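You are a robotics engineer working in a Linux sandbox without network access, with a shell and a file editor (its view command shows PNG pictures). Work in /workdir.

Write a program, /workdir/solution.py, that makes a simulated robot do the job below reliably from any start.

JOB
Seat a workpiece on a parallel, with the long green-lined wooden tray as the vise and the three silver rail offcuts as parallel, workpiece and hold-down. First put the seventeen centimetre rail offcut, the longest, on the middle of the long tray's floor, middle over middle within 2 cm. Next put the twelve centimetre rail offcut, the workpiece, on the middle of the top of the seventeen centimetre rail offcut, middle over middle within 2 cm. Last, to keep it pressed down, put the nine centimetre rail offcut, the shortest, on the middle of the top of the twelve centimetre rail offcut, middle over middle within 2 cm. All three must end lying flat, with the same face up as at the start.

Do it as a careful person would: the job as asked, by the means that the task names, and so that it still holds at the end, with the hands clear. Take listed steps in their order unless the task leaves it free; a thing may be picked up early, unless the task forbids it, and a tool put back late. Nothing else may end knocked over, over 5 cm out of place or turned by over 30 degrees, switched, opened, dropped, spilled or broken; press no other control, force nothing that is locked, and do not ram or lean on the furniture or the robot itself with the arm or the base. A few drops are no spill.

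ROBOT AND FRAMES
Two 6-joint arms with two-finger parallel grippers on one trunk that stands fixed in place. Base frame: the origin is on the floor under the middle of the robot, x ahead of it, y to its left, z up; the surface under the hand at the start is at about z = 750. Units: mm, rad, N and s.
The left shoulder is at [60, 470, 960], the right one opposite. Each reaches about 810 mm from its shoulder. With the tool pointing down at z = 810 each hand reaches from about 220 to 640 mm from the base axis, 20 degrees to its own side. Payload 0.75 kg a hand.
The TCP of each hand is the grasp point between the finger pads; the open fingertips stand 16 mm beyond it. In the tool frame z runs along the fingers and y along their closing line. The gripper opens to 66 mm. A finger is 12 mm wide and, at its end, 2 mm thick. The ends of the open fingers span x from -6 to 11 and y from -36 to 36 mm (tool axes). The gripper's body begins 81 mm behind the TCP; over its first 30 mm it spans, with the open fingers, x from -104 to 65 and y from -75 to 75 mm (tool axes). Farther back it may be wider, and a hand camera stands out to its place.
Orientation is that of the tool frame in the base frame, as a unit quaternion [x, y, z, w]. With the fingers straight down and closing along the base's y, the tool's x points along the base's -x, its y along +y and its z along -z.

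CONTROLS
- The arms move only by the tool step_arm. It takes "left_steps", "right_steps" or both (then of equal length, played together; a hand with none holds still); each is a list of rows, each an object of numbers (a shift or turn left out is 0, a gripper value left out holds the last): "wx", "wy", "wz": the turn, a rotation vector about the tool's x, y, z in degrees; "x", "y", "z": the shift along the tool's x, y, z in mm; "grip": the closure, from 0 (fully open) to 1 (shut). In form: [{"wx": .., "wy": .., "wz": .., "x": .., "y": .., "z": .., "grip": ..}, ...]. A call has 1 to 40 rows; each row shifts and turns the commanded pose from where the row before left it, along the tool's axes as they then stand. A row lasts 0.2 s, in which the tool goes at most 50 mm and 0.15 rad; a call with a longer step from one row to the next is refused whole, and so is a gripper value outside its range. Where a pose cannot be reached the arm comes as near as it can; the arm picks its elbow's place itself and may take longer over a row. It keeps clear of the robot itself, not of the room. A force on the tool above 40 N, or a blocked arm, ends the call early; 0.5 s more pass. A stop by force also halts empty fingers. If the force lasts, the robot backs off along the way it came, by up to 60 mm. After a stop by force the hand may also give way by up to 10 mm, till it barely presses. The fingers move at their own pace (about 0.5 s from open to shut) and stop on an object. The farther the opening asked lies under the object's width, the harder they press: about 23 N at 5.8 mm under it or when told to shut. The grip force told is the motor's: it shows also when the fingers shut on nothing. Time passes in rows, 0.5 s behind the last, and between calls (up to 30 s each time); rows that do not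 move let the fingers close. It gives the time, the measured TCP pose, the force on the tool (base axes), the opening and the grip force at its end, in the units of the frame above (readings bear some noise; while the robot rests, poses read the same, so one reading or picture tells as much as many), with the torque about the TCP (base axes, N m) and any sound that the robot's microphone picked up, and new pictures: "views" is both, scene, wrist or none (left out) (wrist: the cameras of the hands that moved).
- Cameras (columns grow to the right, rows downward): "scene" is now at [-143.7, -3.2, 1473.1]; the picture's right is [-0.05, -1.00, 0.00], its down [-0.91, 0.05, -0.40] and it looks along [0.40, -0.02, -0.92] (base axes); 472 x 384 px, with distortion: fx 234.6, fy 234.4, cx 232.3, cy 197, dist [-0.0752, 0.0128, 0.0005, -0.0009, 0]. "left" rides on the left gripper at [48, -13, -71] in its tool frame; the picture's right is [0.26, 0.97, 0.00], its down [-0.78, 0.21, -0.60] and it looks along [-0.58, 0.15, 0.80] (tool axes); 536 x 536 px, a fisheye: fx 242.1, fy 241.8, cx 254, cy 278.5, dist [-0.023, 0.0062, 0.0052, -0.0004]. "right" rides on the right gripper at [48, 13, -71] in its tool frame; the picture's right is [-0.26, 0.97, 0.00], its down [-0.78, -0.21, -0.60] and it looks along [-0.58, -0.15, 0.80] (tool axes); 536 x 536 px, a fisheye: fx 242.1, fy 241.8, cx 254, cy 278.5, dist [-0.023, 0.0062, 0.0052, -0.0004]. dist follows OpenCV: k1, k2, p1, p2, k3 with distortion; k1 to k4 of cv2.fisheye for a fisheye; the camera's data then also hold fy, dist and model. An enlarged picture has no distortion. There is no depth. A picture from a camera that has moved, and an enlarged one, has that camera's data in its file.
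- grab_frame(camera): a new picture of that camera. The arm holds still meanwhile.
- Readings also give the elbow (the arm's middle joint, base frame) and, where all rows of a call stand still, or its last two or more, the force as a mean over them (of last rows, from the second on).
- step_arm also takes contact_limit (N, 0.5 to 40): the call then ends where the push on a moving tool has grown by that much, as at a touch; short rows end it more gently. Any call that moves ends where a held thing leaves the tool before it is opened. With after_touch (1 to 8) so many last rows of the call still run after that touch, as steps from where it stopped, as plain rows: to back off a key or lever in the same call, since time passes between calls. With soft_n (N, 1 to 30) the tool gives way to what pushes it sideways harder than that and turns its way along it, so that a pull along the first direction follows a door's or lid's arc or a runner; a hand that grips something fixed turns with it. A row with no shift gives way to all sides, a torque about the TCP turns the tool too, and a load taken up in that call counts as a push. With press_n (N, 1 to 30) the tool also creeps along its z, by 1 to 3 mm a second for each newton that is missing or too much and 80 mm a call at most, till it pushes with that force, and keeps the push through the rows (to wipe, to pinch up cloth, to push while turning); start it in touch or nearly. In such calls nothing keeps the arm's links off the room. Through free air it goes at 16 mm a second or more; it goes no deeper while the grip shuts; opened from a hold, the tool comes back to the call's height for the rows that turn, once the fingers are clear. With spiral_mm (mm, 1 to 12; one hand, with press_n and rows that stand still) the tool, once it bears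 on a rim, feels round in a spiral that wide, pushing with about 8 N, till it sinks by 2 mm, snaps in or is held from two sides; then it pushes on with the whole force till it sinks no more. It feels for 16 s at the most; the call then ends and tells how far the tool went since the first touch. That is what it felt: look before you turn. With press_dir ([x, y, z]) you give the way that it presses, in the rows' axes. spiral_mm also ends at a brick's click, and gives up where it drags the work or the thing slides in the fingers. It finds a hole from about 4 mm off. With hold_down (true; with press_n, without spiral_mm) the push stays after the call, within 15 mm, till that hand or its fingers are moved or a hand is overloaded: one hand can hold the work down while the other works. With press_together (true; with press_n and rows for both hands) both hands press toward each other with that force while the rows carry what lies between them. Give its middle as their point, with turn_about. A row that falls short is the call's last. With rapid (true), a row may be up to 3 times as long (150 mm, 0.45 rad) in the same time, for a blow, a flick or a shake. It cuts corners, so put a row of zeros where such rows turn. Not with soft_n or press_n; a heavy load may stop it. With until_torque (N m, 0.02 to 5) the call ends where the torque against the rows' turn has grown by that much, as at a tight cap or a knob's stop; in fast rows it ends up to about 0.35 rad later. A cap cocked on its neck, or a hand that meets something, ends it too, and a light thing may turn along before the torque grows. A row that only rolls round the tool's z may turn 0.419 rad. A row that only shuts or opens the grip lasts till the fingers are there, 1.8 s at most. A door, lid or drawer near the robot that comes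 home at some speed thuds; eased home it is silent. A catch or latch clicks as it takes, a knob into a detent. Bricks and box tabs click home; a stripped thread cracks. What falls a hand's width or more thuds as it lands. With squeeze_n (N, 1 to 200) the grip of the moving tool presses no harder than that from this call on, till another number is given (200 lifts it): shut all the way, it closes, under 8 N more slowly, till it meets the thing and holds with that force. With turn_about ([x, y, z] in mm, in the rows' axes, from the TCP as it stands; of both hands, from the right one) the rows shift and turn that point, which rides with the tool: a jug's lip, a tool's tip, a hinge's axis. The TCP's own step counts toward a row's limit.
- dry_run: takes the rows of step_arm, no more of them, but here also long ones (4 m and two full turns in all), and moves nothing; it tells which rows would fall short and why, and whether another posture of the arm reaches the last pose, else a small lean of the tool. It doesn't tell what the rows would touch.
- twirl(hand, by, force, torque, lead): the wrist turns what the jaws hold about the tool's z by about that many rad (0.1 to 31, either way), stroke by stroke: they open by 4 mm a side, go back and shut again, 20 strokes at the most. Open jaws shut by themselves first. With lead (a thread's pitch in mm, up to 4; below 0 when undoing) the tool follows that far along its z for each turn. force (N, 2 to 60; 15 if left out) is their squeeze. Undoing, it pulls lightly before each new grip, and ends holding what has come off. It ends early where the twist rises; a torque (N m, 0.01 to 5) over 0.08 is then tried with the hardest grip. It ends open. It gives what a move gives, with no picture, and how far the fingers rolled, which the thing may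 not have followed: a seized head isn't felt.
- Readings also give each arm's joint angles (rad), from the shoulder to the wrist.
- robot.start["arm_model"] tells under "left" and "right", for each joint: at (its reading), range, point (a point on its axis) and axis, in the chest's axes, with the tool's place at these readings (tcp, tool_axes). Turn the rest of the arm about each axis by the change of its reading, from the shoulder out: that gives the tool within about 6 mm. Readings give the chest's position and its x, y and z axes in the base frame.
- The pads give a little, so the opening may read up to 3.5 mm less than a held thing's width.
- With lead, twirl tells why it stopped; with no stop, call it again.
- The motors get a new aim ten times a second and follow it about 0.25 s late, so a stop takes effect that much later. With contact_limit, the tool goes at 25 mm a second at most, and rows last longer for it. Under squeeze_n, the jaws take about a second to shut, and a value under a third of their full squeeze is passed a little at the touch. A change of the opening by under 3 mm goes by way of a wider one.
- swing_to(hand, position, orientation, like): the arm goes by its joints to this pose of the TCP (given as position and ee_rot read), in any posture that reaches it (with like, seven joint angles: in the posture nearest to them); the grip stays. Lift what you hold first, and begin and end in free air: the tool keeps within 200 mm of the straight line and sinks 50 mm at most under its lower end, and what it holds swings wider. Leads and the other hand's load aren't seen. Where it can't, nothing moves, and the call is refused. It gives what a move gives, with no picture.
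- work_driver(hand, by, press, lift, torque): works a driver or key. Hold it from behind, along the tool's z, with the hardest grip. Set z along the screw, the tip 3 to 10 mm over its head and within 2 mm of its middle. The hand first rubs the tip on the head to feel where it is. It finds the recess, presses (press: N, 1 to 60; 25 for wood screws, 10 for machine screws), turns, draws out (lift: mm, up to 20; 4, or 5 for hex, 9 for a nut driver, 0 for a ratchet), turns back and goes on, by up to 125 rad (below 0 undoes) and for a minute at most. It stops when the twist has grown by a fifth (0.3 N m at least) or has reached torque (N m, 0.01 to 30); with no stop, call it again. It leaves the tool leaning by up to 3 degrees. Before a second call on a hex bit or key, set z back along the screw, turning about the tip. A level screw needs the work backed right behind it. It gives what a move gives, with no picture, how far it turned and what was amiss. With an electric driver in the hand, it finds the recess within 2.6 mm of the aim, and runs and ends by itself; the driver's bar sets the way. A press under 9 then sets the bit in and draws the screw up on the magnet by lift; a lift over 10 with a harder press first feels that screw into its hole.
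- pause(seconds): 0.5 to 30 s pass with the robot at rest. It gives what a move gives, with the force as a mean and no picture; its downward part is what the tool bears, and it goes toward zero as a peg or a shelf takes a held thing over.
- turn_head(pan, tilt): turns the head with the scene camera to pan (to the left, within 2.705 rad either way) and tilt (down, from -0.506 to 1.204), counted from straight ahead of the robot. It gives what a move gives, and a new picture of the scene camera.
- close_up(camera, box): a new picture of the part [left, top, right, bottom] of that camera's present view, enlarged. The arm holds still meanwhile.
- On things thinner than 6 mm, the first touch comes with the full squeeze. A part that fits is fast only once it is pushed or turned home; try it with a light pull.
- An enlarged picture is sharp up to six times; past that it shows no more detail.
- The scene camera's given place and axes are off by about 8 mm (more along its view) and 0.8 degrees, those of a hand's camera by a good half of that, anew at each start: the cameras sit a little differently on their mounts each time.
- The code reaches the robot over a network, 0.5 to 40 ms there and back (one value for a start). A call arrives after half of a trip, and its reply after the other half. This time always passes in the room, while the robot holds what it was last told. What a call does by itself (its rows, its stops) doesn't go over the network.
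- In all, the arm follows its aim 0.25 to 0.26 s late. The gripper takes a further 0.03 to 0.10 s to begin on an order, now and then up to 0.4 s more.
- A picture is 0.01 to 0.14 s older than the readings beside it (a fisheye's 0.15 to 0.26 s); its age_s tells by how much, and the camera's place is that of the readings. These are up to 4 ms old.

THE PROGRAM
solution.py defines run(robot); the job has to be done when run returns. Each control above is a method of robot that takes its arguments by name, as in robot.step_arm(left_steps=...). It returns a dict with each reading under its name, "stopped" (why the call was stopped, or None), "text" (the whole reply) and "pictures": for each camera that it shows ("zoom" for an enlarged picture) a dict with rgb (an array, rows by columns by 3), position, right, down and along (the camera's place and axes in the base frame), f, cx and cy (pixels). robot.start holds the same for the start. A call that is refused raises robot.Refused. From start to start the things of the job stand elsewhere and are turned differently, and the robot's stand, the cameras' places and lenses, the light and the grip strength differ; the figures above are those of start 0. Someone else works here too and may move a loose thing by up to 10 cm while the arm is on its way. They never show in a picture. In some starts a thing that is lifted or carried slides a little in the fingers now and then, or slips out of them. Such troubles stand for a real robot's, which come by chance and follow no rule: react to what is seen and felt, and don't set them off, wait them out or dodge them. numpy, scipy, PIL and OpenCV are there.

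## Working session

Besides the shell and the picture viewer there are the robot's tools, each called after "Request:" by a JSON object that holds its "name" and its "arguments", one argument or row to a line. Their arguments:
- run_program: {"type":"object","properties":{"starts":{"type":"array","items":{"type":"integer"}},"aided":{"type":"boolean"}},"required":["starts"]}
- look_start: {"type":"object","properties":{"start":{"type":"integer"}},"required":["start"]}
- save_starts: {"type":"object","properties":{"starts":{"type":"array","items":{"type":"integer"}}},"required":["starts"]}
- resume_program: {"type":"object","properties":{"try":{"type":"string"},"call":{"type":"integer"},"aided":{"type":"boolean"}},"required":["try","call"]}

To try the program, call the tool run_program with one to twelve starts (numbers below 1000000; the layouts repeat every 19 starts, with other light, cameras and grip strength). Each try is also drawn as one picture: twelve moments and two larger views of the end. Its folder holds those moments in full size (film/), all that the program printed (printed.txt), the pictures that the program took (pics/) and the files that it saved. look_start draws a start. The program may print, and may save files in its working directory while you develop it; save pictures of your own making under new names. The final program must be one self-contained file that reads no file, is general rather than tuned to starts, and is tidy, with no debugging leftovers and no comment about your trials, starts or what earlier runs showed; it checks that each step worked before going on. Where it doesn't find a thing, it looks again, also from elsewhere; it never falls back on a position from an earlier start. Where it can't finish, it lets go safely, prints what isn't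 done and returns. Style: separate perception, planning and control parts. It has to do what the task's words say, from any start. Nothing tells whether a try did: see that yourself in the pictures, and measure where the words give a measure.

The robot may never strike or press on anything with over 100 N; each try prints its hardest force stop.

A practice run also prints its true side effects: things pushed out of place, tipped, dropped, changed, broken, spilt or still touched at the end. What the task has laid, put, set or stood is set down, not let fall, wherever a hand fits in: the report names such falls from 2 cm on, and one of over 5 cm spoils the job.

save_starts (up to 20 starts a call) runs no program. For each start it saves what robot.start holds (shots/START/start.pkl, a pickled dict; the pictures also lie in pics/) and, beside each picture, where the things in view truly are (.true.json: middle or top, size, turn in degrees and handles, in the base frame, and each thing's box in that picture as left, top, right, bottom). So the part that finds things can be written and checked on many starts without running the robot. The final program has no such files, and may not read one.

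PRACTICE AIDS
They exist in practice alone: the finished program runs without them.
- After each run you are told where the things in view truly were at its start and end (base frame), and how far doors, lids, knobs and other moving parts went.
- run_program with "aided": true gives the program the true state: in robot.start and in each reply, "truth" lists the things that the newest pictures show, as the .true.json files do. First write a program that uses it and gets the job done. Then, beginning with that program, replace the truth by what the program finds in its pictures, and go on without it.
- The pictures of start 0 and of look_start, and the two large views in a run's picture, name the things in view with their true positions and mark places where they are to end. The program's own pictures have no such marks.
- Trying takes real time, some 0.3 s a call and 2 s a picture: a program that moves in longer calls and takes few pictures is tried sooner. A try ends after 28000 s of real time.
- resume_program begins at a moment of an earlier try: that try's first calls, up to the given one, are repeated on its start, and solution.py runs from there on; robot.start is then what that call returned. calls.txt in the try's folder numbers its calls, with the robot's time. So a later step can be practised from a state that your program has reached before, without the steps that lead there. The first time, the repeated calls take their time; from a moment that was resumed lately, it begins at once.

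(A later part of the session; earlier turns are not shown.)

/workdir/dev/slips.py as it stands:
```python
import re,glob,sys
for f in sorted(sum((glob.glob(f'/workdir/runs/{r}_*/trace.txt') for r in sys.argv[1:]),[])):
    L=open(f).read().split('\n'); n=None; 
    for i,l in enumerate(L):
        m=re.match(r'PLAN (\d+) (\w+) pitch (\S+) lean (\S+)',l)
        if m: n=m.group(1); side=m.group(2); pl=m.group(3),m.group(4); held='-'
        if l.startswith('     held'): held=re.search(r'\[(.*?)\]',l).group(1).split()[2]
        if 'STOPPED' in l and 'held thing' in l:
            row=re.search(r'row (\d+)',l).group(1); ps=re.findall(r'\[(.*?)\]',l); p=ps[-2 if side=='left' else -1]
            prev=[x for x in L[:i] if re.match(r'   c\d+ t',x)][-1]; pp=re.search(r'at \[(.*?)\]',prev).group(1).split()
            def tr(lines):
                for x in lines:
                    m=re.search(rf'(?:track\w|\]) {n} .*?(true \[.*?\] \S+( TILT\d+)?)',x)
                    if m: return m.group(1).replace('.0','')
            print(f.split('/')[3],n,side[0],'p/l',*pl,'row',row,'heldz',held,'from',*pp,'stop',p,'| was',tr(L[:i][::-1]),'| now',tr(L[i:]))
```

Request:
{"name": "run_program", "arguments": {
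  "starts": [13,15,21,22,23,24,25,26,27,28,29,30],
  "aided": true
}}

```text
start 13: the program ran to its end; ended at 267 s after 168 calls; force stops 0; side effects: none; picture: runs/024_start13/film.png
truly, at the start (base frame, mm): seventeen centimetre rail offcut middle [336.0, -73.0, 763.0], turned 0.0 degrees; capture tray top [435.0, 20.0, 755.0], turned -176.0 degrees; twelve centimetre rail offcut middle [307.0, -211.0, 763.0], turned -90.0 degrees; nine centimetre rail offcut middle [412.0, 352.0, 763.0], turned -90.0 degrees; capture tray middle [435.0, 20.0, 758.0], turned -176.0 degrees; clock minutes button middle [571.0, -159.0, 771.0], slid to -0.0 (shut 0.0, open 3.0); eraser middle [565.0, -85.0, 756.0], turned -15.0 degrees; clock rocker middle [619.0, -220.0, 813.0], turned to -6.0 degrees (shut -6.0, open 6.0); chess clock middle [613.0, -220.0, 779.0], turned -90.0 degrees; score card middle [610.0, 10.0, 750.0], turned -86.0 degrees; sponge middle [600.0, 315.0, 766.0]
truly, at the end (base frame, mm): seventeen centimetre rail offcut middle [437.0, 17.0, 768.0], turned 4.0 degrees; capture tray top [435.0, 20.0, 755.0], turned -176.0 degrees; twelve centimetre rail offcut middle [438.0, 15.0, 793.0], turned -176.0 degrees; nine centimetre rail offcut middle [439.0, 15.0, 818.0], turned 4.0 degrees; weighing tray middle [480.0, 470.0, 758.0], turned -90.0 degrees; sponge middle [600.0, 315.0, 766.0]; kitchen scale tare button middle [614.0, 415.0, 769.0], slid to -0.0 (shut 0.0, open 2.0); clock start button middle [571.0, -198.0, 771.0], slid to -0.0 (shut 0.0, open 3.0); clock rocker middle [619.0, -220.0, 813.0], turned to -6.0 degrees (shut -6.0, open 6.0); black king middle [658.0, -513.0, 834.0], turned -96.0 degrees;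 chess clock middle [613.0, -220.0, 779.0], turned -90.0 degrees; clock minutes button middle [571.0, -159.0, 771.0], slid to -0.0 (shut 0.0, open 3.0)
truly, parts that move: clock minutes button slides from 0 (shut) to 3 (open) mm: -0 at the start, -0 to -0 on the way, -0 at the end; clock rocker turns from -6 (shut) to 6 (open) degrees: -6 at the start, -6 to -6 on the way, -6 at the end; clock power switch slides from 0 (shut) to 14 (open) mm: 14 at the start, 14 to 14 on the way, 14 at the end; clock reset button slides from 0 (shut) to 3 (open) mm: -0 at the start, -0 to -0 on the way, -0 at the end; clock start button slides from 0 (shut) to 3 (open) mm: -0 at the start, -0 to -0 on the way, -0 at the end; kitchen scale tare button slides from 0 (shut) to 2 (open) mm: -0 at the start, -0 to -0 on the way, -0 at the end; battery lid turns from 0 (shut) to 88 (open) degrees: -0 at the start, -0 to -0 on the way, -0 at the end; ink pad lid turns from 0 (shut) to 130 (open) degrees: -0 at the start, -0 to -0 on the way, -0 at the end
Setback: the left arm was stopped (stopped in row 18 (left hand): the held thing left the tool; the commanded pose is now the measured one).
The three rails are stacked in the middle of the tray.
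Not confirmed: that a rail which fell has the same face up; its faces look alike.
170l15 120r15 90l15 90l15 calls 168 pics 41 t 267 real 444

start 15: the program ran to its end; ended at 329 s after 199 calls; force stops 0; side effects: none; picture: runs/024_start15/film.png
truly, at the start (base frame, mm): seventeen centimetre rail offcut middle [274.0, 26.0, 763.0], turned 0.0 degrees; capture tray top [379.0, 26.0, 755.0], turned -7.0 degrees; twelve centimetre rail offcut middle [274.0, -198.0, 763.0], turned -90.0 degrees; nine centimetre rail offcut middle [284.0, 243.0, 763.0], turned -90.0 degrees; capture tray middle [379.0, 26.0, 758.0], turned -7.0 degrees; clock rocker middle [569.0, -220.0, 813.0], turned to -6.0 degrees (shut -6.0, open 6.0); clock reset button middle [521.0, -237.0, 771.0], slid to -0.0 (shut 0.0, open 3.0); eraser middle [515.0, -85.0, 756.0], turned -15.0 degrees; clock power switch middle [521.0, -285.0, 772.0], slid to 14.0 (shut 0.0, open 14.0); chess clock middle [563.0, -220.0, 779.0], turned -90.0 degrees; battery lid middle [610.0, -220.0, 778.0], turned to -0.0 degrees (shut 0.0, open 88.0); score card middle [560.0, 10.0, 750.0], turned -86.0 degrees; sponge middle [550.0, 315.0, 766.0]; rubber stamp middle [670.0, 140.0, 789.0], turned -80.0 degrees; pencil middle [635.0, 10.0, 754.0], turned -96.0 degrees
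truly, at the end (base frame, mm): seventeen centimetre rail offcut middle [381.0, 24.0, 768.0], turned -6.0 degrees; capture tray top [379.0, 26.0, 755.0], turned -7.0 degrees; twelve centimetre rail offcut middle [385.0, 25.0, 793.0], turned 175.0 degrees; nine centimetre rail offcut middle [385.0, 24.0, 818.0], turned -109.0 degrees; weighing tray middle [430.0, 470.0, 758.0], turned -90.0 degrees; kitchen scale tare button middle [564.0, 415.0, 769.0], slid to -0.0 (shut 0.0, open 2.0); sponge middle [550.0, 315.0, 766.0]; clock reset button middle [521.0, -237.0, 771.0], slid to -0.0 (shut 0.0, open 3.0); clock rocker middle [569.0, -220.0, 813.0], turned to -6.0 degrees (shut -6.0, open 6.0); black king middle [608.0, -513.0, 834.0], turned -96.0 degrees; chess clock middle [563.0, -220.0, 779.0], turned -90.0 degrees; black pawn middle [663.0, -462.0, 813.0], turned -90.0 degrees; battery lid middle [610.0, -220.0, 778.0], turned to -0.0 degrees (shut 0.0, open 88.0); kitchen scale middle [650.0, 470.0, 759.0], turned -90.0 degrees
truly, parts that move: clock rocker turns from -6 (shut) to 6 (open) degrees: -6 at the start, -6 to -6 on the way, -6 at the end; clock reset button slides from 0 (shut) to 3 (open) mm: -0 at the start, -0 to -0 on the way, -0 at the end; clock power switch slides from 0 (shut) to 14 (open) mm: 14 at the start, 14 to 14 on the way, 14 at the end; battery lid turns from 0 (shut) to 88 (open) degrees: -0 at the start, -0 to -0 on the way, -0 at the end; kitchen scale tare button slides from 0 (shut) to 2 (open) mm: -0 at the start, -0 to -0 on the way, -0 at the end; clock start button slides from 0 (shut) to 3 (open) mm: -0 at the start, -0 to -0 on the way, -0 at the end; clock minutes button slides from 0 (shut) to 3 (open) mm: -0 at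 the start, -0 to -0 on the way, -0 at the end; battery lid catch slides from 0 (shut) to 9 (open) mm: 0 at the start, 0 to 0 on the way, 0 at the end
Setback: the rail lies elsewhere now.
Setback: the rail has slid to the fingertips.
Setback: the left arm was stopped (stopped in row 29 (left hand): the held thing left the tool; the commanded pose is now the measured one).
The three rails are stacked in the middle of the tray.
Not confirmed: that a rail which fell has the same face up; its faces look alike.
170l0 120r10 120r10 90l5 90l5 90l5 TILT nine 90 calls 199 pics 47 t 328 real 538

start 21: the program ran to its end; ended at 258 s after 166 calls; force stops 0; side effects: none; picture: runs/024_start21/film.png
truly, at the start (base frame, mm): seventeen centimetre rail offcut middle [323.0, -74.0, 763.0], turned 0.0 degrees; capture tray top [491.0, -25.0, 755.0], turned -2.0 degrees; twelve centimetre rail offcut middle [404.0, -244.0, 763.0], turned -90.0 degrees; nine centimetre rail offcut middle [432.0, 181.0, 763.0], turned -90.0 degrees; capture tray middle [491.0, -25.0, 758.0], turned -2.0 degrees; sponge middle [600.0, 215.0, 766.0]; eraser middle [565.0, -185.0, 756.0], turned -15.0 degrees; weighing tray middle [480.0, 370.0, 758.0], turned -90.0 degrees; score card middle [610.0, -90.0, 750.0], turned -86.0 degrees; clock rocker middle [619.0, -320.0, 813.0], turned to -6.0 degrees (shut -6.0, open 6.0); kitchen scale tare button middle [614.0, 315.0, 769.0], slid to -0.0 (shut 0.0, open 2.0); chess clock middle [613.0, -320.0, 779.0], turned -90.0 degrees; rubber stamp middle [720.0, 40.0, 789.0], turned -80.0 degrees
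truly, at the end (base frame, mm): seventeen centimetre rail offcut middle [491.0, -28.0, 768.0], turned -2.0 degrees; capture tray top [491.0, -25.0, 755.0], turned -2.0 degrees; twelve centimetre rail offcut middle [494.0, -29.0, 793.0], turned 178.0 degrees; nine centimetre rail offcut middle [491.0, -31.0, 818.0], turned 178.0 degrees; weighing tray middle [480.0, 370.0, 758.0], turned -90.0 degrees; clock reset button middle [571.0, -337.0, 771.0], slid to -0.0 (shut 0.0, open 3.0); clock rocker middle [619.0, -320.0, 813.0], turned to -6.0 degrees (shut -6.0, open 6.0); chess clock middle [613.0, -320.0, 779.0], turned -90.0 degrees; kitchen scale tare button middle [614.0, 315.0, 769.0], slid to -0.0 (shut 0.0, open 2.0); eraser middle [565.0, -185.0, 756.0], turned -15.0 degrees; sponge middle [600.0, 215.0, 766.0]
truly, parts that move: clock rocker turns from -6 (shut) to 6 (open) degrees: -6 at the start, -6 to -6 on the way, -6 at the end; kitchen scale tare button slides from 0 (shut) to 2 (open) mm: -0 at the start, -0 to -0 on the way, -0 at the end; battery lid turns from 0 (shut) to 88 (open) degrees: -0 at the start, -0 to -0 on the way, -0 at the end; clock start button slides from 0 (shut) to 3 (open) mm: -0 at the start, -0 to -0 on the way, -0 at the end; clock minutes button slides from 0 (shut) to 3 (open) mm: -0 at the start, -0 to -0 on the way, -0 at the end; clock power switch slides from 0 (shut) to 14 (open) mm: 14 at the start, 14 to 14 on the way, 14 at the end; clock reset button slides from 0 (shut) to 3 (open) mm: -0 at the start, -0 to -0 on the way, -0 at the end; battery lid catch slides from 0 (shut) to 9 (open) mm: 0 at the start, 0 to 0 on the way, 0 at the end
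The three rails are stacked in the middle of the tray.
170r20 120r20 90l0relay 90r25 calls 166 pics 42 t 258 real 440

start 22: the program ran to its end; ended at 364 s after 225 calls; force stops 0; side effects: none; picture: runs/024_start22/film.png
truly, at the start (base frame, mm): seventeen centimetre rail offcut middle [253.0, 27.0, 763.0], turned 0.0 degrees; capture tray top [376.0, -114.0, 755.0], turned -6.0 degrees; twelve centimetre rail offcut middle [263.0, -292.0, 763.0], turned -90.0 degrees; nine centimetre rail offcut middle [412.0, 327.0, 763.0], turned -90.0 degrees; clock rocker middle [569.0, -270.0, 813.0], turned to -6.0 degrees (shut -6.0, open 6.0); clock reset button middle [521.0, -287.0, 771.0], slid to -0.0 (shut 0.0, open 3.0); clock start button middle [521.0, -248.0, 771.0], slid to -0.0 (shut 0.0, open 3.0); clock power switch middle [521.0, -335.0, 772.0], slid to 14.0 (shut 0.0, open 14.0); clock minutes button middle [521.0, -209.0, 771.0], slid to -0.0 (shut 0.0, open 3.0); chess clock middle [563.0, -270.0, 779.0], turned -90.0 degrees; battery lid middle [610.0, -270.0, 778.0], turned to -0.0 degrees (shut 0.0, open 88.0); battery lid catch middle [616.0, -308.0, 781.0], slid to 0.0 (shut 0.0, open 9.0); eraser middle [515.0, -135.0, 756.0], turned -15.0 degrees; capture tray middle [376.0, -114.0, 758.0], turned -6.0 degrees; score card middle [560.0, -40.0, 750.0], turned -86.0 degrees; sponge middle [550.0, 265.0, 766.0]
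truly, at the end (base frame, mm): seventeen centimetre rail offcut middle [376.0, -114.0, 768.0], turned -6.0 degrees; capture tray top [376.0, -114.0, 755.0], turned -6.0 degrees; twelve centimetre rail offcut middle [378.0, -114.0, 793.0], turned -6.0 degrees; nine centimetre rail offcut middle [377.0, -113.0, 818.0], turned 175.0 degrees; weighing tray middle [430.0, 420.0, 758.0], turned -90.0 degrees; clock rocker middle [569.0, -270.0, 813.0], turned to -6.0 degrees (shut -6.0, open 6.0); kitchen scale tare button middle [564.0, 365.0, 769.0], slid to -0.0 (shut 0.0, open 2.0); sponge middle [550.0, 265.0, 766.0]; chess clock middle [563.0, -270.0, 779.0], turned -90.0 degrees; capture tray middle [376.0, -114.0, 758.0], turned -6.0 degrees; black king middle [608.0, -563.0, 834.0], turned -96.0 degrees; battery lid middle [610.0, -270.0, 778.0], turned to -0.0 degrees (shut 0.0, open 88.0); eraser middle [515.0, -135.0, 756.0], turned -15.0 degrees; black pawn middle [663.0, -512.0, 813.0], turned -90.0 degrees; kitchen scale middle [650.0, 420.0, 759.0], turned -90.0 degrees
truly, parts that move: clock rocker turns from -6 (shut) to 6 (open) degrees: -6 at the start, -6 to -6 on the way, -6 at the end; clock reset button slides from 0 (shut) to 3 (open) mm: -0 at the start, -0 to -0 on the way, -0 at the end; clock start button slides from 0 (shut) to 3 (open) mm: -0 at the start, -0 to -0 on the way, -0 at the end; clock power switch slides from 0 (shut) to 14 (open) mm: 14 at the start, 14 to 14 on the way, 14 at the end; clock minutes button slides from 0 (shut) to 3 (open) mm: -0 at the start, -0 to -0 on the way, -0 at the end; battery lid turns from 0 (shut) to 88 (open) degrees: -0 at the start, -0 to -0 on the way, -0 at the end; battery lid catch slides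 from 0 (shut) to 9 (open) mm: 0 at the start, 0 to 0 on the way, 0 at the end; kitchen scale tare button slides from 0 (shut) to 2 (open) mm: -0 at the start, -0 to -0 on the way, -0 at the end
Setback: the rail has slid to the fingertips.
Setback: the right arm was stopped (stopped in row 5 (right hand): the held thing left the tool; the commanded pose is now the measured one).
The three rails are stacked in the middle of the tray.
Not confirmed: that a rail which fell has the same face up; its faces look alike.
170r0 170r0 120r0 120r0 90l0relay 90r0 calls 225 pics 53 t 364 real 601

start 23: the program ran to its end; ended at 251 s after 161 calls; force stops 0; side effects: none; picture: runs/024_start23/film.png
truly, at the start (base frame, mm): seventeen centimetre rail offcut middle [235.0, -58.0, 763.0], turned 0.0 degrees; capture tray top [380.0, -50.0, 755.0], turned 0.0 degrees; twelve centimetre rail offcut middle [290.0, -374.0, 763.0], turned -90.0 degrees; nine centimetre rail offcut middle [267.0, 185.0, 763.0], turned -90.0 degrees; capture tray middle [380.0, -50.0, 758.0], turned 0.0 degrees; clock rocker middle [569.0, -320.0, 813.0], turned to -6.0 degrees (shut -6.0, open 6.0); clock reset button middle [521.0, -337.0, 771.0], slid to -0.0 (shut 0.0, open 3.0); clock start button middle [521.0, -298.0, 771.0], slid to -0.0 (shut 0.0, open 3.0); clock power switch middle [521.0, -385.0, 772.0], slid to 14.0 (shut 0.0, open 14.0); clock minutes button middle [521.0, -259.0, 771.0], slid to -0.0 (shut 0.0, open 3.0); chess clock middle [563.0, -320.0, 779.0], turned -90.0 degrees; sponge middle [550.0, 215.0, 766.0]; eraser middle [515.0, -185.0, 756.0], turned -15.0 degrees; battery lid middle [610.0, -320.0, 778.0], turned to -0.0 degrees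 (shut 0.0, open 88.0); score card middle [560.0, -90.0, 750.0], turned -86.0 degrees; rubber stamp middle [670.0, 40.0, 789.0], turned -80.0 degrees
truly, at the end (base frame, mm): seventeen centimetre rail offcut middle [382.0, -49.0, 768.0], turned 0.0 degrees; capture tray top [380.0, -50.0, 755.0], turned 0.0 degrees; twelve centimetre rail offcut middle [381.0, -48.0, 793.0], turned 180.0 degrees; nine centimetre rail offcut middle [379.0, -48.0, 818.0], turned -1.0 degrees; weighing tray middle [430.0, 370.0, 758.0], turned -90.0 degrees; clock rocker middle [569.0, -320.0, 813.0], turned to -6.0 degrees (shut -6.0, open 6.0); clock start button middle [521.0, -298.0, 771.0], slid to -0.0 (shut 0.0, open 3.0); clock minutes button middle [521.0, -259.0, 771.0], slid to -0.0 (shut 0.0, open 3.0); kitchen scale tare button middle [564.0, 315.0, 769.0], slid to -0.0 (shut 0.0, open 2.0); chess clock middle [563.0, -320.0, 779.0], turned -90.0 degrees; sponge middle [550.0, 215.0, 766.0]; battery lid middle [610.0, -320.0, 778.0], turned to -0.0 degrees (shut 0.0, open 88.0); eraser middle [515.0, -185.0, 756.0], turned -15.0 degrees; black king middle [608.0, -613.0, 834.0], turned -96.0 degrees; kitchen scale middle [650.0, 370.0, 759.0], turned -90.0 degrees
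truly, parts that move: clock rocker turns from -6 (shut) to 6 (open) degrees: -6 at the start, -6 to -6 on the way, -6 at the end; clock reset button slides from 0 (shut) to 3 (open) mm: -0 at the start, -0 to -0 on the way, -0 at the end; clock start button slides from 0 (shut) to 3 (open) mm: -0 at the start, -0 to -0 on the way, -0 at the end; clock power switch slides from 0 (shut) to 14 (open) mm: 14 at the start, 14 to 14 on the way, 14 at the end; clock minutes button slides from 0 (shut) to 3 (open) mm: -0 at the start, -0 to -0 on the way, -0 at the end; battery lid turns from 0 (shut) to 88 (open) degrees: -0 at the start, -0 to -0 on the way, -0 at the end; battery lid catch slides from 0 (shut) to 9 (open) mm: 0 at the start, 0 to 0 on the way, 0 at the end; kitchen scale tare button slides from 0 (shut) to 2 (open) mm: -0 at the start, -0 to -0 on the way, -0 at the end
Setback: the left arm was stopped (stopped in row 5 (left hand): the held thing left the tool; the commanded pose is now the measured one).
The three rails are stacked in the middle of the tray.
Not confirmed: that a rail which fell has the same face up; its faces look alike.
170r-0L5 120r5 90l15 90l15 calls 161 pics 39 t 251 real 430

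start 24: the program ran to its end; ended at 444 s after 262 calls; force stops 0; side effects: none; picture: runs/024_start24/film.png
truly, at the start (base frame, mm): seventeen centimetre rail offcut middle [257.0, -127.0, 763.0], turned 0.0 degrees; capture tray top [380.0, -8.0, 755.0], turned -176.0 degrees; twelve centimetre rail offcut middle [317.0, -301.0, 763.0], turned -90.0 degrees; nine centimetre rail offcut middle [307.0, 242.0, 763.0], turned -90.0 degrees; clock minutes button middle [521.0, -259.0, 771.0], slid to -0.0 (shut 0.0, open 3.0); capture tray middle [380.0, -8.0, 758.0], turned -176.0 degrees; clock start button middle [521.0, -298.0, 771.0], slid to -0.0 (shut 0.0, open 3.0); clock rocker middle [569.0, -320.0, 813.0], turned to -6.0 degrees (shut -6.0, open 6.0); eraser middle [515.0, -185.0, 756.0], turned -15.0 degrees; clock reset button middle [521.0, -337.0, 771.0], slid to -0.0 (shut 0.0, open 3.0); clock power switch middle [521.0, -385.0, 772.0], slid to 14.0 (shut 0.0, open 14.0); chess clock middle [563.0, -320.0, 779.0], turned -90.0 degrees; sponge middle [550.0, 215.0, 766.0]; battery lid middle [610.0, -320.0, 778.0], turned to -0.0 degrees (shut 0.0, open 88.0); score card middle [560.0, -90.0, 750.0], turned -86.0 degrees; weighing tray middle [430.0, 370.0, 758.0], turned -90.0 degrees
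truly, at the end (base frame, mm): seventeen centimetre rail offcut middle [380.0, -9.0, 768.0], turned -176.0 degrees; capture tray top [381.0, -9.0, 755.0], turned -176.0 degrees; twelve centimetre rail offcut middle [383.0, -5.0, 793.0], turned -176.0 degrees; nine centimetre rail offcut middle [380.0, -6.0, 818.0], turned -175.0 degrees; weighing tray middle [430.0, 370.0, 758.0], turned -90.0 degrees; clock rocker middle [569.0, -320.0, 813.0], turned to -6.0 degrees (shut -6.0, open 6.0); clock start button middle [521.0, -298.0, 771.0], slid to -0.0 (shut 0.0, open 3.0); clock minutes button middle [521.0, -259.0, 771.0], slid to -0.0 (shut 0.0, open 3.0); kitchen scale tare button middle [564.0, 315.0, 769.0], slid to -0.0 (shut 0.0, open 2.0); chess clock middle [563.0, -320.0, 779.0], turned -90.0 degrees; sponge middle [550.0, 215.0, 766.0]; battery lid middle [610.0, -320.0, 778.0], turned to -0.0 degrees (shut 0.0, open 88.0); eraser middle [515.0, -185.0, 756.0], turned -15.0 degrees; black king middle [608.0, -613.0, 834.0], turned -96.0 degrees; kitchen scale middle [650.0, 370.0, 759.0], turned -90.0 degrees
truly, parts that move: clock minutes button slides from 0 (shut) to 3 (open) mm: -0 at the start, -0 to -0 on the way, -0 at the end; clock start button slides from 0 (shut) to 3 (open) mm: -0 at the start, -0 to -0 on the way, -0 at the end; clock rocker turns from -6 (shut) to 6 (open) degrees: -6 at the start, -6 to -6 on the way, -6 at the end; clock reset button slides from 0 (shut) to 3 (open) mm: -0 at the start, -0 to -0 on the way, -0 at the end; clock power switch slides from 0 (shut) to 14 (open) mm: 14 at the start, 14 to 14 on the way, 14 at the end; battery lid turns from 0 (shut) to 88 (open) degrees: -0 at the start, -0 to -0 on the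 way, -0 at the end; kitchen scale tare button slides from 0 (shut) to 2 (open) mm: -0 at the start, -0 to -0 on the way, -0 at the end; battery lid catch slides from 0 (shut) to 9 (open) mm: 0 at the start, 0 to 0 on the way, 0 at the end
Setback: the rail lies elsewhere now.
Setback: the right arm was stopped (stopped in row 13 (right hand): the held thing left the tool; the commanded pose is now the measured one).
Setback: the rail has slid to the fingertips.
Setback: the left arm was stopped (stopped in row 28 (left hand): the held thing left the tool; the commanded pose is now the measured one).
The three rails are stacked in the middle of the tray.
Not confirmed: that a rail which fell has the same face up; its faces look alike.
170r0 170r0 170r0 170r0 120r5 90l5 90l0relay 90l5 calls 262 pics 63 t 444 real 712

start 25: the program ran to its end; ended at 299 s after 191 calls; force stops 0; side effects: none; picture: runs/024_start25/film.png
truly, at the start (base frame, mm): seventeen centimetre rail offcut middle [283.0, -133.0, 763.0], turned 0.0 degrees; capture tray top [386.0, -120.0, 755.0], turned 6.0 degrees; twelve centimetre rail offcut middle [370.0, -307.0, 763.0], turned -90.0 degrees; nine centimetre rail offcut middle [378.0, 134.0, 763.0], turned -90.0 degrees; clock start button middle [521.0, -298.0, 771.0], slid to -0.0 (shut 0.0, open 3.0); clock reset button middle [521.0, -337.0, 771.0], slid to -0.0 (shut 0.0, open 3.0); clock minutes button middle [521.0, -259.0, 771.0], slid to -0.0 (shut 0.0, open 3.0); clock rocker middle [569.0, -320.0, 813.0], turned to -6.0 degrees (shut -6.0, open 6.0); clock power switch middle [521.0, -385.0, 772.0], slid to 14.0 (shut 0.0, open 14.0); capture tray middle [386.0, -120.0, 758.0], turned 6.0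 degrees; chess clock middle [563.0, -320.0, 779.0], turned -90.0 degrees; eraser middle [515.0, -185.0, 756.0], turned -15.0 degrees; sponge middle [550.0, 215.0, 766.0]; score card middle [560.0, -90.0, 750.0], turned -86.0 degrees; rubber stamp middle [670.0, 40.0, 789.0], turned -80.0 degrees; pencil middle [635.0, -90.0, 754.0], turned -96.0 degrees
truly, at the end (base frame, mm): seventeen centimetre rail offcut middle [389.0, -117.0, 768.0], turned 6.0 degrees; capture tray top [386.0, -120.0, 755.0], turned 6.0 degrees; twelve centimetre rail offcut middle [391.0, -115.0, 793.0], turned 6.0 degrees; nine centimetre rail offcut middle [392.0, -115.0, 818.0], turned -174.0 degrees; weighing tray middle [430.0, 370.0, 758.0], turned -90.0 degrees; clock rocker middle [569.0, -320.0, 813.0], turned to -6.0 degrees (shut -6.0, open 6.0); chess clock middle [563.0, -320.0, 779.0], turned -90.0 degrees; kitchen scale tare button middle [564.0, 315.0, 769.0], slid to -0.0 (shut 0.0, open 2.0); capture tray middle [386.0, -120.0, 758.0], turned 6.0 degrees; battery lid middle [610.0, -320.0, 778.0], turned to -0.0 degrees (shut 0.0, open 88.0); sponge middle [550.0, 215.0, 766.0]; eraser middle [515.0, -185.0, 756.0], turned -15.0 degrees; black king middle [608.0, -613.0, 834.0], turned -96.0 degrees; kitchen scale middle [650.0, 370.0, 759.0], turned -90.0 degrees
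truly, parts that move: clock start button slides from 0 (shut) to 3 (open) mm: -0 at the start, -0 to -0 on the way, -0 at the end; clock reset button slides from 0 (shut) to 3 (open) mm: -0 at the start, -0 to -0 on the way, -0 at the end; clock minutes button slides from 0 (shut) to 3 (open) mm: -0 at the start, -0 to -0 on the way, -0 at the end; clock rocker turns from -6 (shut) to 6 (open) degrees: -6 at the start, -6 to -6 on the way, -6 at the end; clock power switch slides from 0 (shut) to 14 (open) mm: 14 at the start, 14 to 14 on the way, 14 at the end; battery lid turns from 0 (shut) to 88 (open) degrees: -0 at the start, -0 to -0 on the way, -0 at the end; battery lid catch slides from 0 (shut) to 9 (open) mm: 0 at the start, 0 to 0 on the way, 0 at the end; kitchen scale tare button slides from 0 (shut) to 2 (open) mm: -0 at the start, -0 to -0 on the way, -0 at the end
Setback: the right arm was stopped (stopped in row 5 (right hand): the held thing left the tool; the commanded pose is now the measured one).
The three rails are stacked in the middle of the tray.
Not confirmed: that a rail which fell has the same face up; its faces look alike.
170r0 120r0 90l0relay 90r0 90r-10L-5 TILT nine 90 calls 191 pics 47 t 299 real 525

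start 26: the program ran to its end; ended at 226 s after 146 calls; force stops 0; side effects: none; picture: runs/024_start26/film.png
truly, at the start (base frame, mm): seventeen centimetre rail offcut middle [325.0, -51.0, 763.0], turned 0.0 degrees; capture tray top [422.0, 9.0, 755.0], turned 178.0 degrees; twelve centimetre rail offcut middle [473.0, -235.0, 763.0], turned -90.0 degrees; nine centimetre rail offcut middle [333.0, 233.0, 763.0], turned -90.0 degrees; capture tray middle [422.0, 9.0, 758.0], turned 178.0 degrees; clock minutes button middle [571.0, -159.0, 771.0], slid to -0.0 (shut 0.0, open 3.0); clock start button middle [571.0, -198.0, 771.0], slid to -0.0 (shut 0.0, open 3.0); clock reset button middle [571.0, -237.0, 771.0], slid to -0.0 (shut 0.0, open 3.0); clock rocker middle [619.0, -220.0, 813.0], turned to -6.0 degrees (shut -6.0, open 6.0); eraser middle [565.0, -85.0, 756.0], turned -15.0 degrees; chess clock middle [613.0, -220.0, 779.0], turned -90.0 degrees; battery lid middle [660.0, -220.0, 778.0], turned to -0.0 degrees (shut 0.0, open 88.0); score card middle [610.0, 10.0, 750.0], turned -86.0 degrees; sponge middle [600.0, 315.0, 766.0]; pencil middle [685.0, 10.0, 754.0], turned -96.0 degrees
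truly, at the end (base frame, mm): seventeen centimetre rail offcut middle [425.0, 8.0, 768.0], turned -2.0 degrees; capture tray top [422.0, 9.0, 755.0], turned 178.0 degrees; twelve centimetre rail offcut middle [426.0, 11.0, 793.0], turned -2.0 degrees; nine centimetre rail offcut middle [426.0, 11.0, 818.0], turned 177.0 degrees; weighing tray middle [480.0, 470.0, 758.0], turned -90.0 degrees; sponge middle [600.0, 315.0, 766.0]; clock reset button middle [571.0, -237.0, 771.0], slid to -0.0 (shut 0.0, open 3.0); kitchen scale tare button middle [614.0, 415.0, 769.0], slid to -0.0 (shut 0.0, open 2.0); clock rocker middle [619.0, -220.0, 813.0], turned to -6.0 degrees (shut -6.0, open 6.0); black king middle [658.0, -513.0, 834.0], turned -96.0 degrees; chess clock middle [613.0, -220.0, 779.0], turned -90.0 degrees
truly, parts that move: clock minutes button slides from 0 (shut) to 3 (open) mm: -0 at the start, -0 to -0 on the way, -0 at the end; clock start button slides from 0 (shut) to 3 (open) mm: -0 at the start, -0 to -0 on the way, -0 at the end; clock reset button slides from 0 (shut) to 3 (open) mm: -0 at the start, -0 to -0 on the way, -0 at the end; clock rocker turns from -6 (shut) to 6 (open) degrees: -6 at the start, -6 to -6 on the way, -6 at the end; battery lid turns from 0 (shut) to 88 (open) degrees: -0 at the start, -0 to -0 on the way, -0 at the end; kitchen scale tare button slides from 0 (shut) to 2 (open) mm: -0 at the start, -0 to -0 on the way, -0 at the end; clock power switch slides from 0 (shut) to 14 (open) mm: 14 at the start, 14 to 14 on the way, 14 at the end; ink pad lid turns from 0 (shut) to 130 (open) degrees: -0 at the start, -0 to -0 on the way, -0 at the end
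Setback: the rail is not seen under the hand.
The three rails are stacked in the middle of the tray.
170l10 120r15 90l10 90l10 calls 146 pics 39 t 226 real 388

start 27: the program ran to its end; ended at 209 s after 131 calls; force stops 0; side effects: none; picture: runs/024_start27/film.png
truly, at the start (base frame, mm): seventeen centimetre rail offcut middle [234.0, -20.0, 763.0], turned 0.0 degrees; capture tray top [353.0, -62.0, 755.0], turned -174.0 degrees; twelve centimetre rail offcut middle [293.0, -224.0, 763.0], turned -90.0 degrees; nine centimetre rail offcut middle [277.0, 216.0, 763.0], turned -90.0 degrees; capture tray middle [353.0, -62.0, 758.0], turned -174.0 degrees; clock minutes button middle [521.0, -209.0, 771.0], slid to -0.0 (shut 0.0, open 3.0); clock start button middle [521.0, -248.0, 771.0], slid to -0.0 (shut 0.0, open 3.0); eraser middle [515.0, -135.0, 756.0], turned -15.0 degrees; clock rocker middle [569.0, -270.0, 813.0], turned to -6.0 degrees (shut -6.0, open 6.0); clock reset button middle [521.0, -287.0, 771.0], slid to -0.0 (shut 0.0, open 3.0); chess clock middle [563.0, -270.0, 779.0], turned -90.0 degrees; clock power switch middle [521.0, -335.0, 772.0], slid to 14.0 (shut 0.0, open 14.0); sponge middle [550.0, 265.0, 766.0]; score card middle [560.0, -40.0, 750.0], turned -86.0 degrees; battery lid middle [610.0, -270.0, 778.0], turned to -0.0 degrees (shut 0.0, open 88.0); rubber stamp middle [670.0, 90.0, 789.0], turned -80.0 degrees
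truly, at the end (base frame, mm): seventeen centimetre rail offcut middle [354.0, -63.0, 768.0], turned 6.0 degrees; capture tray top [353.0, -62.0, 755.0], turned -174.0 degrees; twelve centimetre rail offcut middle [356.0, -65.0, 793.0], turned 8.0 degrees; nine centimetre rail offcut middle [353.0, -64.0, 818.0], turned 8.0 degrees; weighing tray middle [430.0, 420.0, 758.0], turned -90.0 degrees; clock rocker middle [569.0, -270.0, 813.0], turned to -6.0 degrees (shut -6.0, open 6.0); kitchen scale tare button middle [564.0, 365.0, 769.0], slid to -0.0 (shut 0.0, open 2.0); clock start button middle [521.0, -248.0, 771.0], slid to -0.0 (shut 0.0, open 3.0); sponge middle [550.0, 265.0, 766.0]; chess clock middle [563.0, -270.0, 779.0], turned -90.0 degrees; black king middle [608.0, -563.0, 834.0], turned -96.0 degrees; battery lid middle [610.0, -270.0, 778.0], turned to -0.0 degrees (shut 0.0, open 88.0); kitchen scale middle [650.0, 420.0, 759.0], turned -90.0 degrees; black pawn middle [663.0, -512.0, 813.0], turned -90.0 degrees; eraser middle [515.0, -135.0, 756.0], turned -15.0 degrees; capture tray middle [353.0, -62.0, 758.0], turned -174.0 degrees
truly, parts that move: clock minutes button slides from 0 (shut) to 3 (open) mm: -0 at the start, -0 to -0 on the way, -0 at the end; clock start button slides from 0 (shut) to 3 (open) mm: -0 at the start, -0 to -0 on the way, -0 at the end; clock rocker turns from -6 (shut) to 6 (open) degrees: -6 at the start, -6 to -6 on the way, -6 at the end; clock reset button slides from 0 (shut) to 3 (open) mm: -0 at the start, -0 to -0 on the way, -0 at the end; clock power switch slides from 0 (shut) to 14 (open) mm: 14 at the start, 14 to 14 on the way, 14 at the end; battery lid turns from 0 (shut) to 88 (open) degrees: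 -0 at the start, -0 to -0 on the way, -0 at the end; battery lid catch slides from 0 (shut) to 9 (open) mm: 0 at the start, 0 to 0 on the way, 0 at the end; kitchen scale tare button slides from 0 (shut) to 2 (open) mm: -0 at the start, -0 to -0 on the way, -0 at the end
The three rails are stacked in the middle of the tray.
170r0 120r0 90l15 calls 131 pics 34 t 209 real 367

start 28: the program ran to its end; ended at 306 s after 193 calls; force stops 0; side effects: none; picture: runs/024_start28/film.png
truly, at the start (base frame, mm): seventeen centimetre rail offcut middle [229.0, -77.0, 763.0], turned 0.0 degrees; capture tray top [444.0, -42.0, 755.0], turned -1.0 degrees; twelve centimetre rail offcut middle [426.0, -291.0, 763.0], turned -90.0 degrees; nine centimetre rail offcut middle [321.0, 144.0, 763.0], turned -90.0 degrees; clock rocker middle [569.0, -370.0, 813.0], turned to -6.0 degrees (shut -6.0, open 6.0); clock minutes button middle [521.0, -309.0, 771.0], slid to -0.0 (shut 0.0, open 3.0); clock start button middle [521.0, -348.0, 771.0], slid to -0.0 (shut 0.0, open 3.0); clock reset button middle [521.0, -387.0, 771.0], slid to -0.0 (shut 0.0, open 3.0); chess clock middle [563.0, -370.0, 779.0], turned -90.0 degrees; clock power switch middle [521.0, -435.0, 772.0], slid to 14.0 (shut 0.0, open 14.0); eraser middle [515.0, -235.0, 756.0], turned -15.0 degrees; battery lid middle [610.0, -370.0, 778.0], turned to -0.0 degrees (shut 0.0, open 88.0); battery lid catch middle [616.0, -408.0, 781.0], slid to 0.0 (shut 0.0, open 9.0); capture tray middle [444.0, -42.0, 758.0], turned -1.0 degrees; score card middle [560.0, -140.0, 750.0], turned -86.0 degrees; sponge middle [550.0, 165.0, 766.0]
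truly, at the end (base frame, mm): seventeen centimetre rail offcut middle [444.0, -43.0, 768.0], turned 0.0 degrees; capture tray top [444.0, -42.0, 755.0], turned -1.0 degrees; twelve centimetre rail offcut middle [447.0, -43.0, 793.0], turned 0.0 degrees; nine centimetre rail offcut middle [448.0, -44.0, 818.0], turned 0.0 degrees; weighing tray middle [430.0, 320.0, 758.0], turned -90.0 degrees; clock reset button middle [521.0, -387.0, 771.0], slid to -0.0 (shut 0.0, open 3.0); clock rocker middle [569.0, -370.0, 813.0], turned to -6.0 degrees (shut -6.0, open 6.0); chess clock middle [563.0, -370.0, 779.0], turned -90.0 degrees; eraser middle [515.0, -235.0, 756.0], turned -15.0 degrees; kitchen scale tare button middle [564.0, 265.0, 769.0], slid to -0.0 (shut 0.0, open 2.0); battery lid middle [610.0, -370.0, 778.0], turned to -0.0 degrees (shut 0.0, open 88.0); sponge middle [550.0, 165.0, 766.0]; kitchen scale middle [650.0, 320.0, 759.0], turned -90.0 degrees
truly, parts that move: clock rocker turns from -6 (shut) to 6 (open) degrees: -6 at the start, -6 to -6 on the way, -6 at the end; clock minutes button slides from 0 (shut) to 3 (open) mm: -0 at the start, -0 to -0 on the way, -0 at the end; clock start button slides from 0 (shut) to 3 (open) mm: -0 at the start, -0 to -0 on the way, -0 at the end; clock reset button slides from 0 (shut) to 3 (open) mm: -0 at the start, -0 to -0 on the way, -0 at the end; clock power switch slides from 0 (shut) to 14 (open) mm: 14 at the start, 14 to 14 on the way, 14 at the end; battery lid turns from 0 (shut) to 88 (open) degrees: -0 at the start, -0 to -0 on the way, -0 at the end; battery lid catch slides from 0 (shut) to 9 (open) mm: 0 at the start, 0 to 0 on the way, 0 at the end; kitchen scale tare button slides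 from 0 (shut) to 2 (open) mm: -0 at the start, -0 to -0 on the way, -0 at the end
Setback: the rail is not seen under the hand.
Setback: the rail has slid to the fingertips.
The three rails are stacked in the middle of the tray.
170r0L-10 170r0 120r5 90l30 90l30 calls 193 pics 47 t 306 real 509

start 29: the program ran to its end; ended at 264 s after 169 calls; force stops 0; side effects: none; picture: runs/024_start29/film.png
truly, at the start (base frame, mm): seventeen centimetre rail offcut middle [300.0, 1.0, 763.0], turned 0.0 degrees; capture tray top [469.0, 74.0, 755.0], turned -2.0 degrees; twelve centimetre rail offcut middle [433.0, -310.0, 763.0], turned -90.0 degrees; nine centimetre rail offcut middle [297.0, 158.0, 763.0], turned -90.0 degrees; clock rocker middle [619.0, -220.0, 813.0], turned to -6.0 degrees (shut -6.0, open 6.0); clock reset button middle [571.0, -237.0, 771.0], slid to -0.0 (shut 0.0, open 3.0); clock start button middle [571.0, -198.0, 771.0], slid to -0.0 (shut 0.0, open 3.0); chess clock middle [613.0, -220.0, 779.0], turned -90.0 degrees; capture tray middle [469.0, 74.0, 758.0], turned -2.0 degrees; eraser middle [565.0, -85.0, 756.0], turned -15.0 degrees; battery lid middle [660.0, -220.0, 778.0], turned to -0.0 degrees (shut 0.0, open 88.0); black king middle [658.0, -513.0, 834.0], turned -96.0 degrees; score card middle [610.0, 10.0, 750.0], turned -86.0 degrees; black pawn middle [713.0, -462.0, 813.0], turned -90.0 degrees; sponge middle [600.0, 315.0, 766.0]
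truly, at the end (base frame, mm): seventeen centimetre rail offcut middle [470.0, 74.0, 768.0], turned -2.0 degrees; capture tray top [469.0, 74.0, 755.0], turned -3.0 degrees; twelve centimetre rail offcut middle [470.0, 72.0, 793.0], turned -2.0 degrees; nine centimetre rail offcut middle [470.0, 72.0, 818.0], turned -2.0 degrees; weighing tray middle [480.0, 470.0, 758.0], turned -90.0 degrees; kitchen scale tare button middle [614.0, 415.0, 769.0], slid to -0.0 (shut 0.0, open 2.0); sponge middle [600.0, 315.0, 766.0]; clock start button middle [571.0, -198.0, 771.0], slid to -0.0 (shut 0.0, open 3.0); clock rocker middle [619.0, -220.0, 813.0], turned to -6.0 degrees (shut -6.0, open 6.0); black king middle [658.0, -513.0, 834.0], turned -96.0 degrees; chess clock middle [613.0, -220.0, 779.0], turned -90.0 degrees; clock minutes button middle [571.0, -159.0, 771.0], slid to -0.0 (shut 0.0, open 3.0)
truly, parts that move: clock rocker turns from -6 (shut) to 6 (open) degrees: -6 at the start, -6 to -6 on the way, -6 at the end; clock reset button slides from 0 (shut) to 3 (open) mm: -0 at the start, -0 to -0 on the way, -0 at the end; clock start button slides from 0 (shut) to 3 (open) mm: -0 at the start, -0 to -0 on the way, -0 at the end; battery lid turns from 0 (shut) to 88 (open) degrees: -0 at the start, -0 to -0 on the way, -0 at the end; clock power switch slides from 0 (shut) to 14 (open) mm: 14 at the start, 14 to 14 on the way, 14 at the end; clock minutes button slides from 0 (shut) to 3 (open) mm: -0 at the start, -0 to -0 on the way, -0 at the end; kitchen scale tare button slides from 0 (shut) to 2 (open) mm: -0 at the start, -0 to -0 on the way, -0 at the end; ink pad lid turns from 0 (shut) to 130 (open) degrees: -0 at the start, -0 to -0 on the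 way, -0 at the end
The three rails are stacked in the middle of the tray.
170l0 120r0relay 120l5 90l10 calls 169 pics 44 t 264 real 443

start 30: the program ran to its end; ended at 310 s after 195 calls; force stops 0; side effects: none; picture: runs/024_start30/film.png
truly, at the start (base frame, mm): seventeen centimetre rail offcut middle [232.0, 87.0, 763.0], turned 0.0 degrees; capture tray top [368.0, -45.0, 755.0], turned -163.0 degrees; twelve centimetre rail offcut middle [383.0, -283.0, 763.0], turned -90.0 degrees; nine centimetre rail offcut middle [292.0, 246.0, 763.0], turned -90.0 degrees; capture tray middle [368.0, -45.0, 758.0], turned -163.0 degrees; eraser middle [515.0, -135.0, 756.0], turned -15.0 degrees; clock minutes button middle [521.0, -209.0, 771.0], slid to -0.0 (shut 0.0, open 3.0); clock start button middle [521.0, -248.0, 771.0], slid to -0.0 (shut 0.0, open 3.0); clock rocker middle [569.0, -270.0, 813.0], turned to -6.0 degrees (shut -6.0, open 6.0); clock reset button middle [521.0, -287.0, 771.0], slid to -0.0 (shut 0.0, open 3.0); score card middle [560.0, -40.0, 750.0], turned -86.0 degrees; chess clock middle [563.0, -270.0, 779.0], turned -90.0 degrees; sponge middle [550.0, 265.0, 766.0]; clock power switch middle [521.0, -335.0, 772.0], slid to 14.0 (shut 0.0, open 14.0); battery lid middle [610.0, -270.0, 778.0], turned to -0.0 degrees (shut 0.0, open 88.0); pencil middle [635.0, -40.0, 754.0], turned -96.0 degrees
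truly, at the end (base frame, mm): seventeen centimetre rail offcut middle [370.0, -45.0, 768.0], turned 17.0 degrees; capture tray top [368.0, -45.0, 755.0], turned -163.0 degrees; twelve centimetre rail offcut middle [371.0, -45.0, 793.0], turned 17.0 degrees; nine centimetre rail offcut middle [371.0, -43.0, 818.0], turned 18.0 degrees; weighing tray middle [430.0, 420.0, 758.0], turned -90.0 degrees; clock rocker middle [569.0, -270.0, 813.0], turned to -6.0 degrees (shut -6.0, open 6.0); kitchen scale tare button middle [564.0, 365.0, 769.0], slid to -0.0 (shut 0.0, open 2.0); clock start button middle [521.0, -248.0, 771.0], slid to -0.0 (shut 0.0, open 3.0); sponge middle [550.0, 265.0, 766.0]; clock minutes button middle [521.0, -209.0, 771.0], slid to -0.0 (shut 0.0, open 3.0); chess clock middle [563.0, -270.0, 779.0], turned -90.0 degrees; black king middle [608.0, -563.0, 834.0], turned -96.0 degrees; battery lid middle [610.0, -270.0, 778.0], turned to -0.0 degrees (shut 0.0, open 88.0); eraser middle [515.0, -135.0, 756.0], turned -15.0 degrees; kitchen scale middle [650.0, 420.0, 759.0], turned -90.0 degrees; black pawn middle [663.0, -512.0, 813.0], turned -90.0 degrees
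truly, parts that move: clock minutes button slides from 0 (shut) to 3 (open) mm: -0 at the start, -0 to -0 on the way, -0 at the end; clock start button slides from 0 (shut) to 3 (open) mm: -0 at the start, -0 to -0 on the way, -0 at the end; clock rocker turns from -6 (shut) to 6 (open) degrees: -6 at the start, -6 to -6 on the way, -6 at the end; clock reset button slides from 0 (shut) to 3 (open) mm: -0 at the start, -0 to -0 on the way, -0 at the end; clock power switch slides from 0 (shut) to 14 (open) mm: 14 at the start, 14 to 14 on the way, 14 at the end; battery lid turns from 0 (shut) to 88 (open) degrees: -0 at the start, -0 to -0 on the way, -0 at the end; battery lid catch slides from 0 (shut) to 9 (open) mm: 0 at the start, 0 to 0 on the way, 0 at the end; kitchen scale tare button slides from 0 (shut) to 2 (open) mm: -0 at the start, -0 to -0 on the way, -0 at the end
Setback: the rail is not seen under the hand.
Setback: the rail does not sit in the fingers as it should.
The three rails are stacked in the middle of the tray.
170l11L-5 120r0 90l15 90l15 90l15 calls 195 pics 51 t 310 real 526
```

```bash
cd /workdir; ls runs | tail -30; wc -l dev/p*.py; python dev/slips.py 024
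```

```text
019_start22
019_start24
019_start25
020_start20
020_start21
020_start23
020_start24
020_start25
020_start35
021_start1
022_start13
022_start15
022_start22
022_start23
022_start25
022_start35
023_start1
023_start2
024_start13
024_start15
024_start21
024_start22
024_start23
024_start24
024_start25
024_start26
024_start27
024_start28
024_start29
024_start30
  109 dev/p0_head.py
  460 dev/p1_perc.py
  237 dev/p2_plan.py
  670 dev/p3_ctrl.py
    8 dev/pa.py
    5 dev/pb.py
   24 dev/probe1.py
   22 dev/probe2.py
   18 dev/probe3.py
 1553 total
024_start13 90 l p/l 15 0 row 18 heldz 8.6 from 412.2 356.2 811.8 stop 416.8, 205.6, 809.3 | was true [412, 351, 803] -90 | now true [398, 251, 763] -38
024_start15 90 l p/l 5 0 row 29 heldz 8.7 from 293.7 249.5 813.1 stop 395.7, 122.0, 833.6 | was true [284, 244, 802] -90 TILT1 | now true [390, 199, 763] 49 TILT90
024_start22 120 r p/l 0 0 row 5 heldz - from 266.8 -295.9 783.9 stop 270.1, -292.3, 816.3 | was true [263, -292, 763] -90 | now true [267, -283, 763] -90
024_start23 90 l p/l 15 0 row 5 heldz - from 275.1 180.5 786.2 stop 267.7, 182.2, 814.5 | was true [267, 185, 763] -90 | now true [274, 187, 763] -76
024_start24 170 r p/l 0 0 row 13 heldz 8.5 from 279.6 -46.6 809.2 stop 355.4, -29.1, 805.5 | was true [283, -44, 801] -1 | now true [321, -38, 779] -34
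024_start24 90 l p/l 5 0 row 28 heldz 7.1 from 305.9 246.4 810.1 stop 374.0, 83.6, 833.7 | was true [307, 245, 803] -90 | now true [377, 133, 775] -137 TILT17
024_start25 90 r p/l 0 0 row 5 heldz - from 267.4 -33.5 784.8 stop 267.4, -33.0, 813.8 | was true [269, -40, 763] -174 | now true [230, -45, 763] -23 TILT90
```

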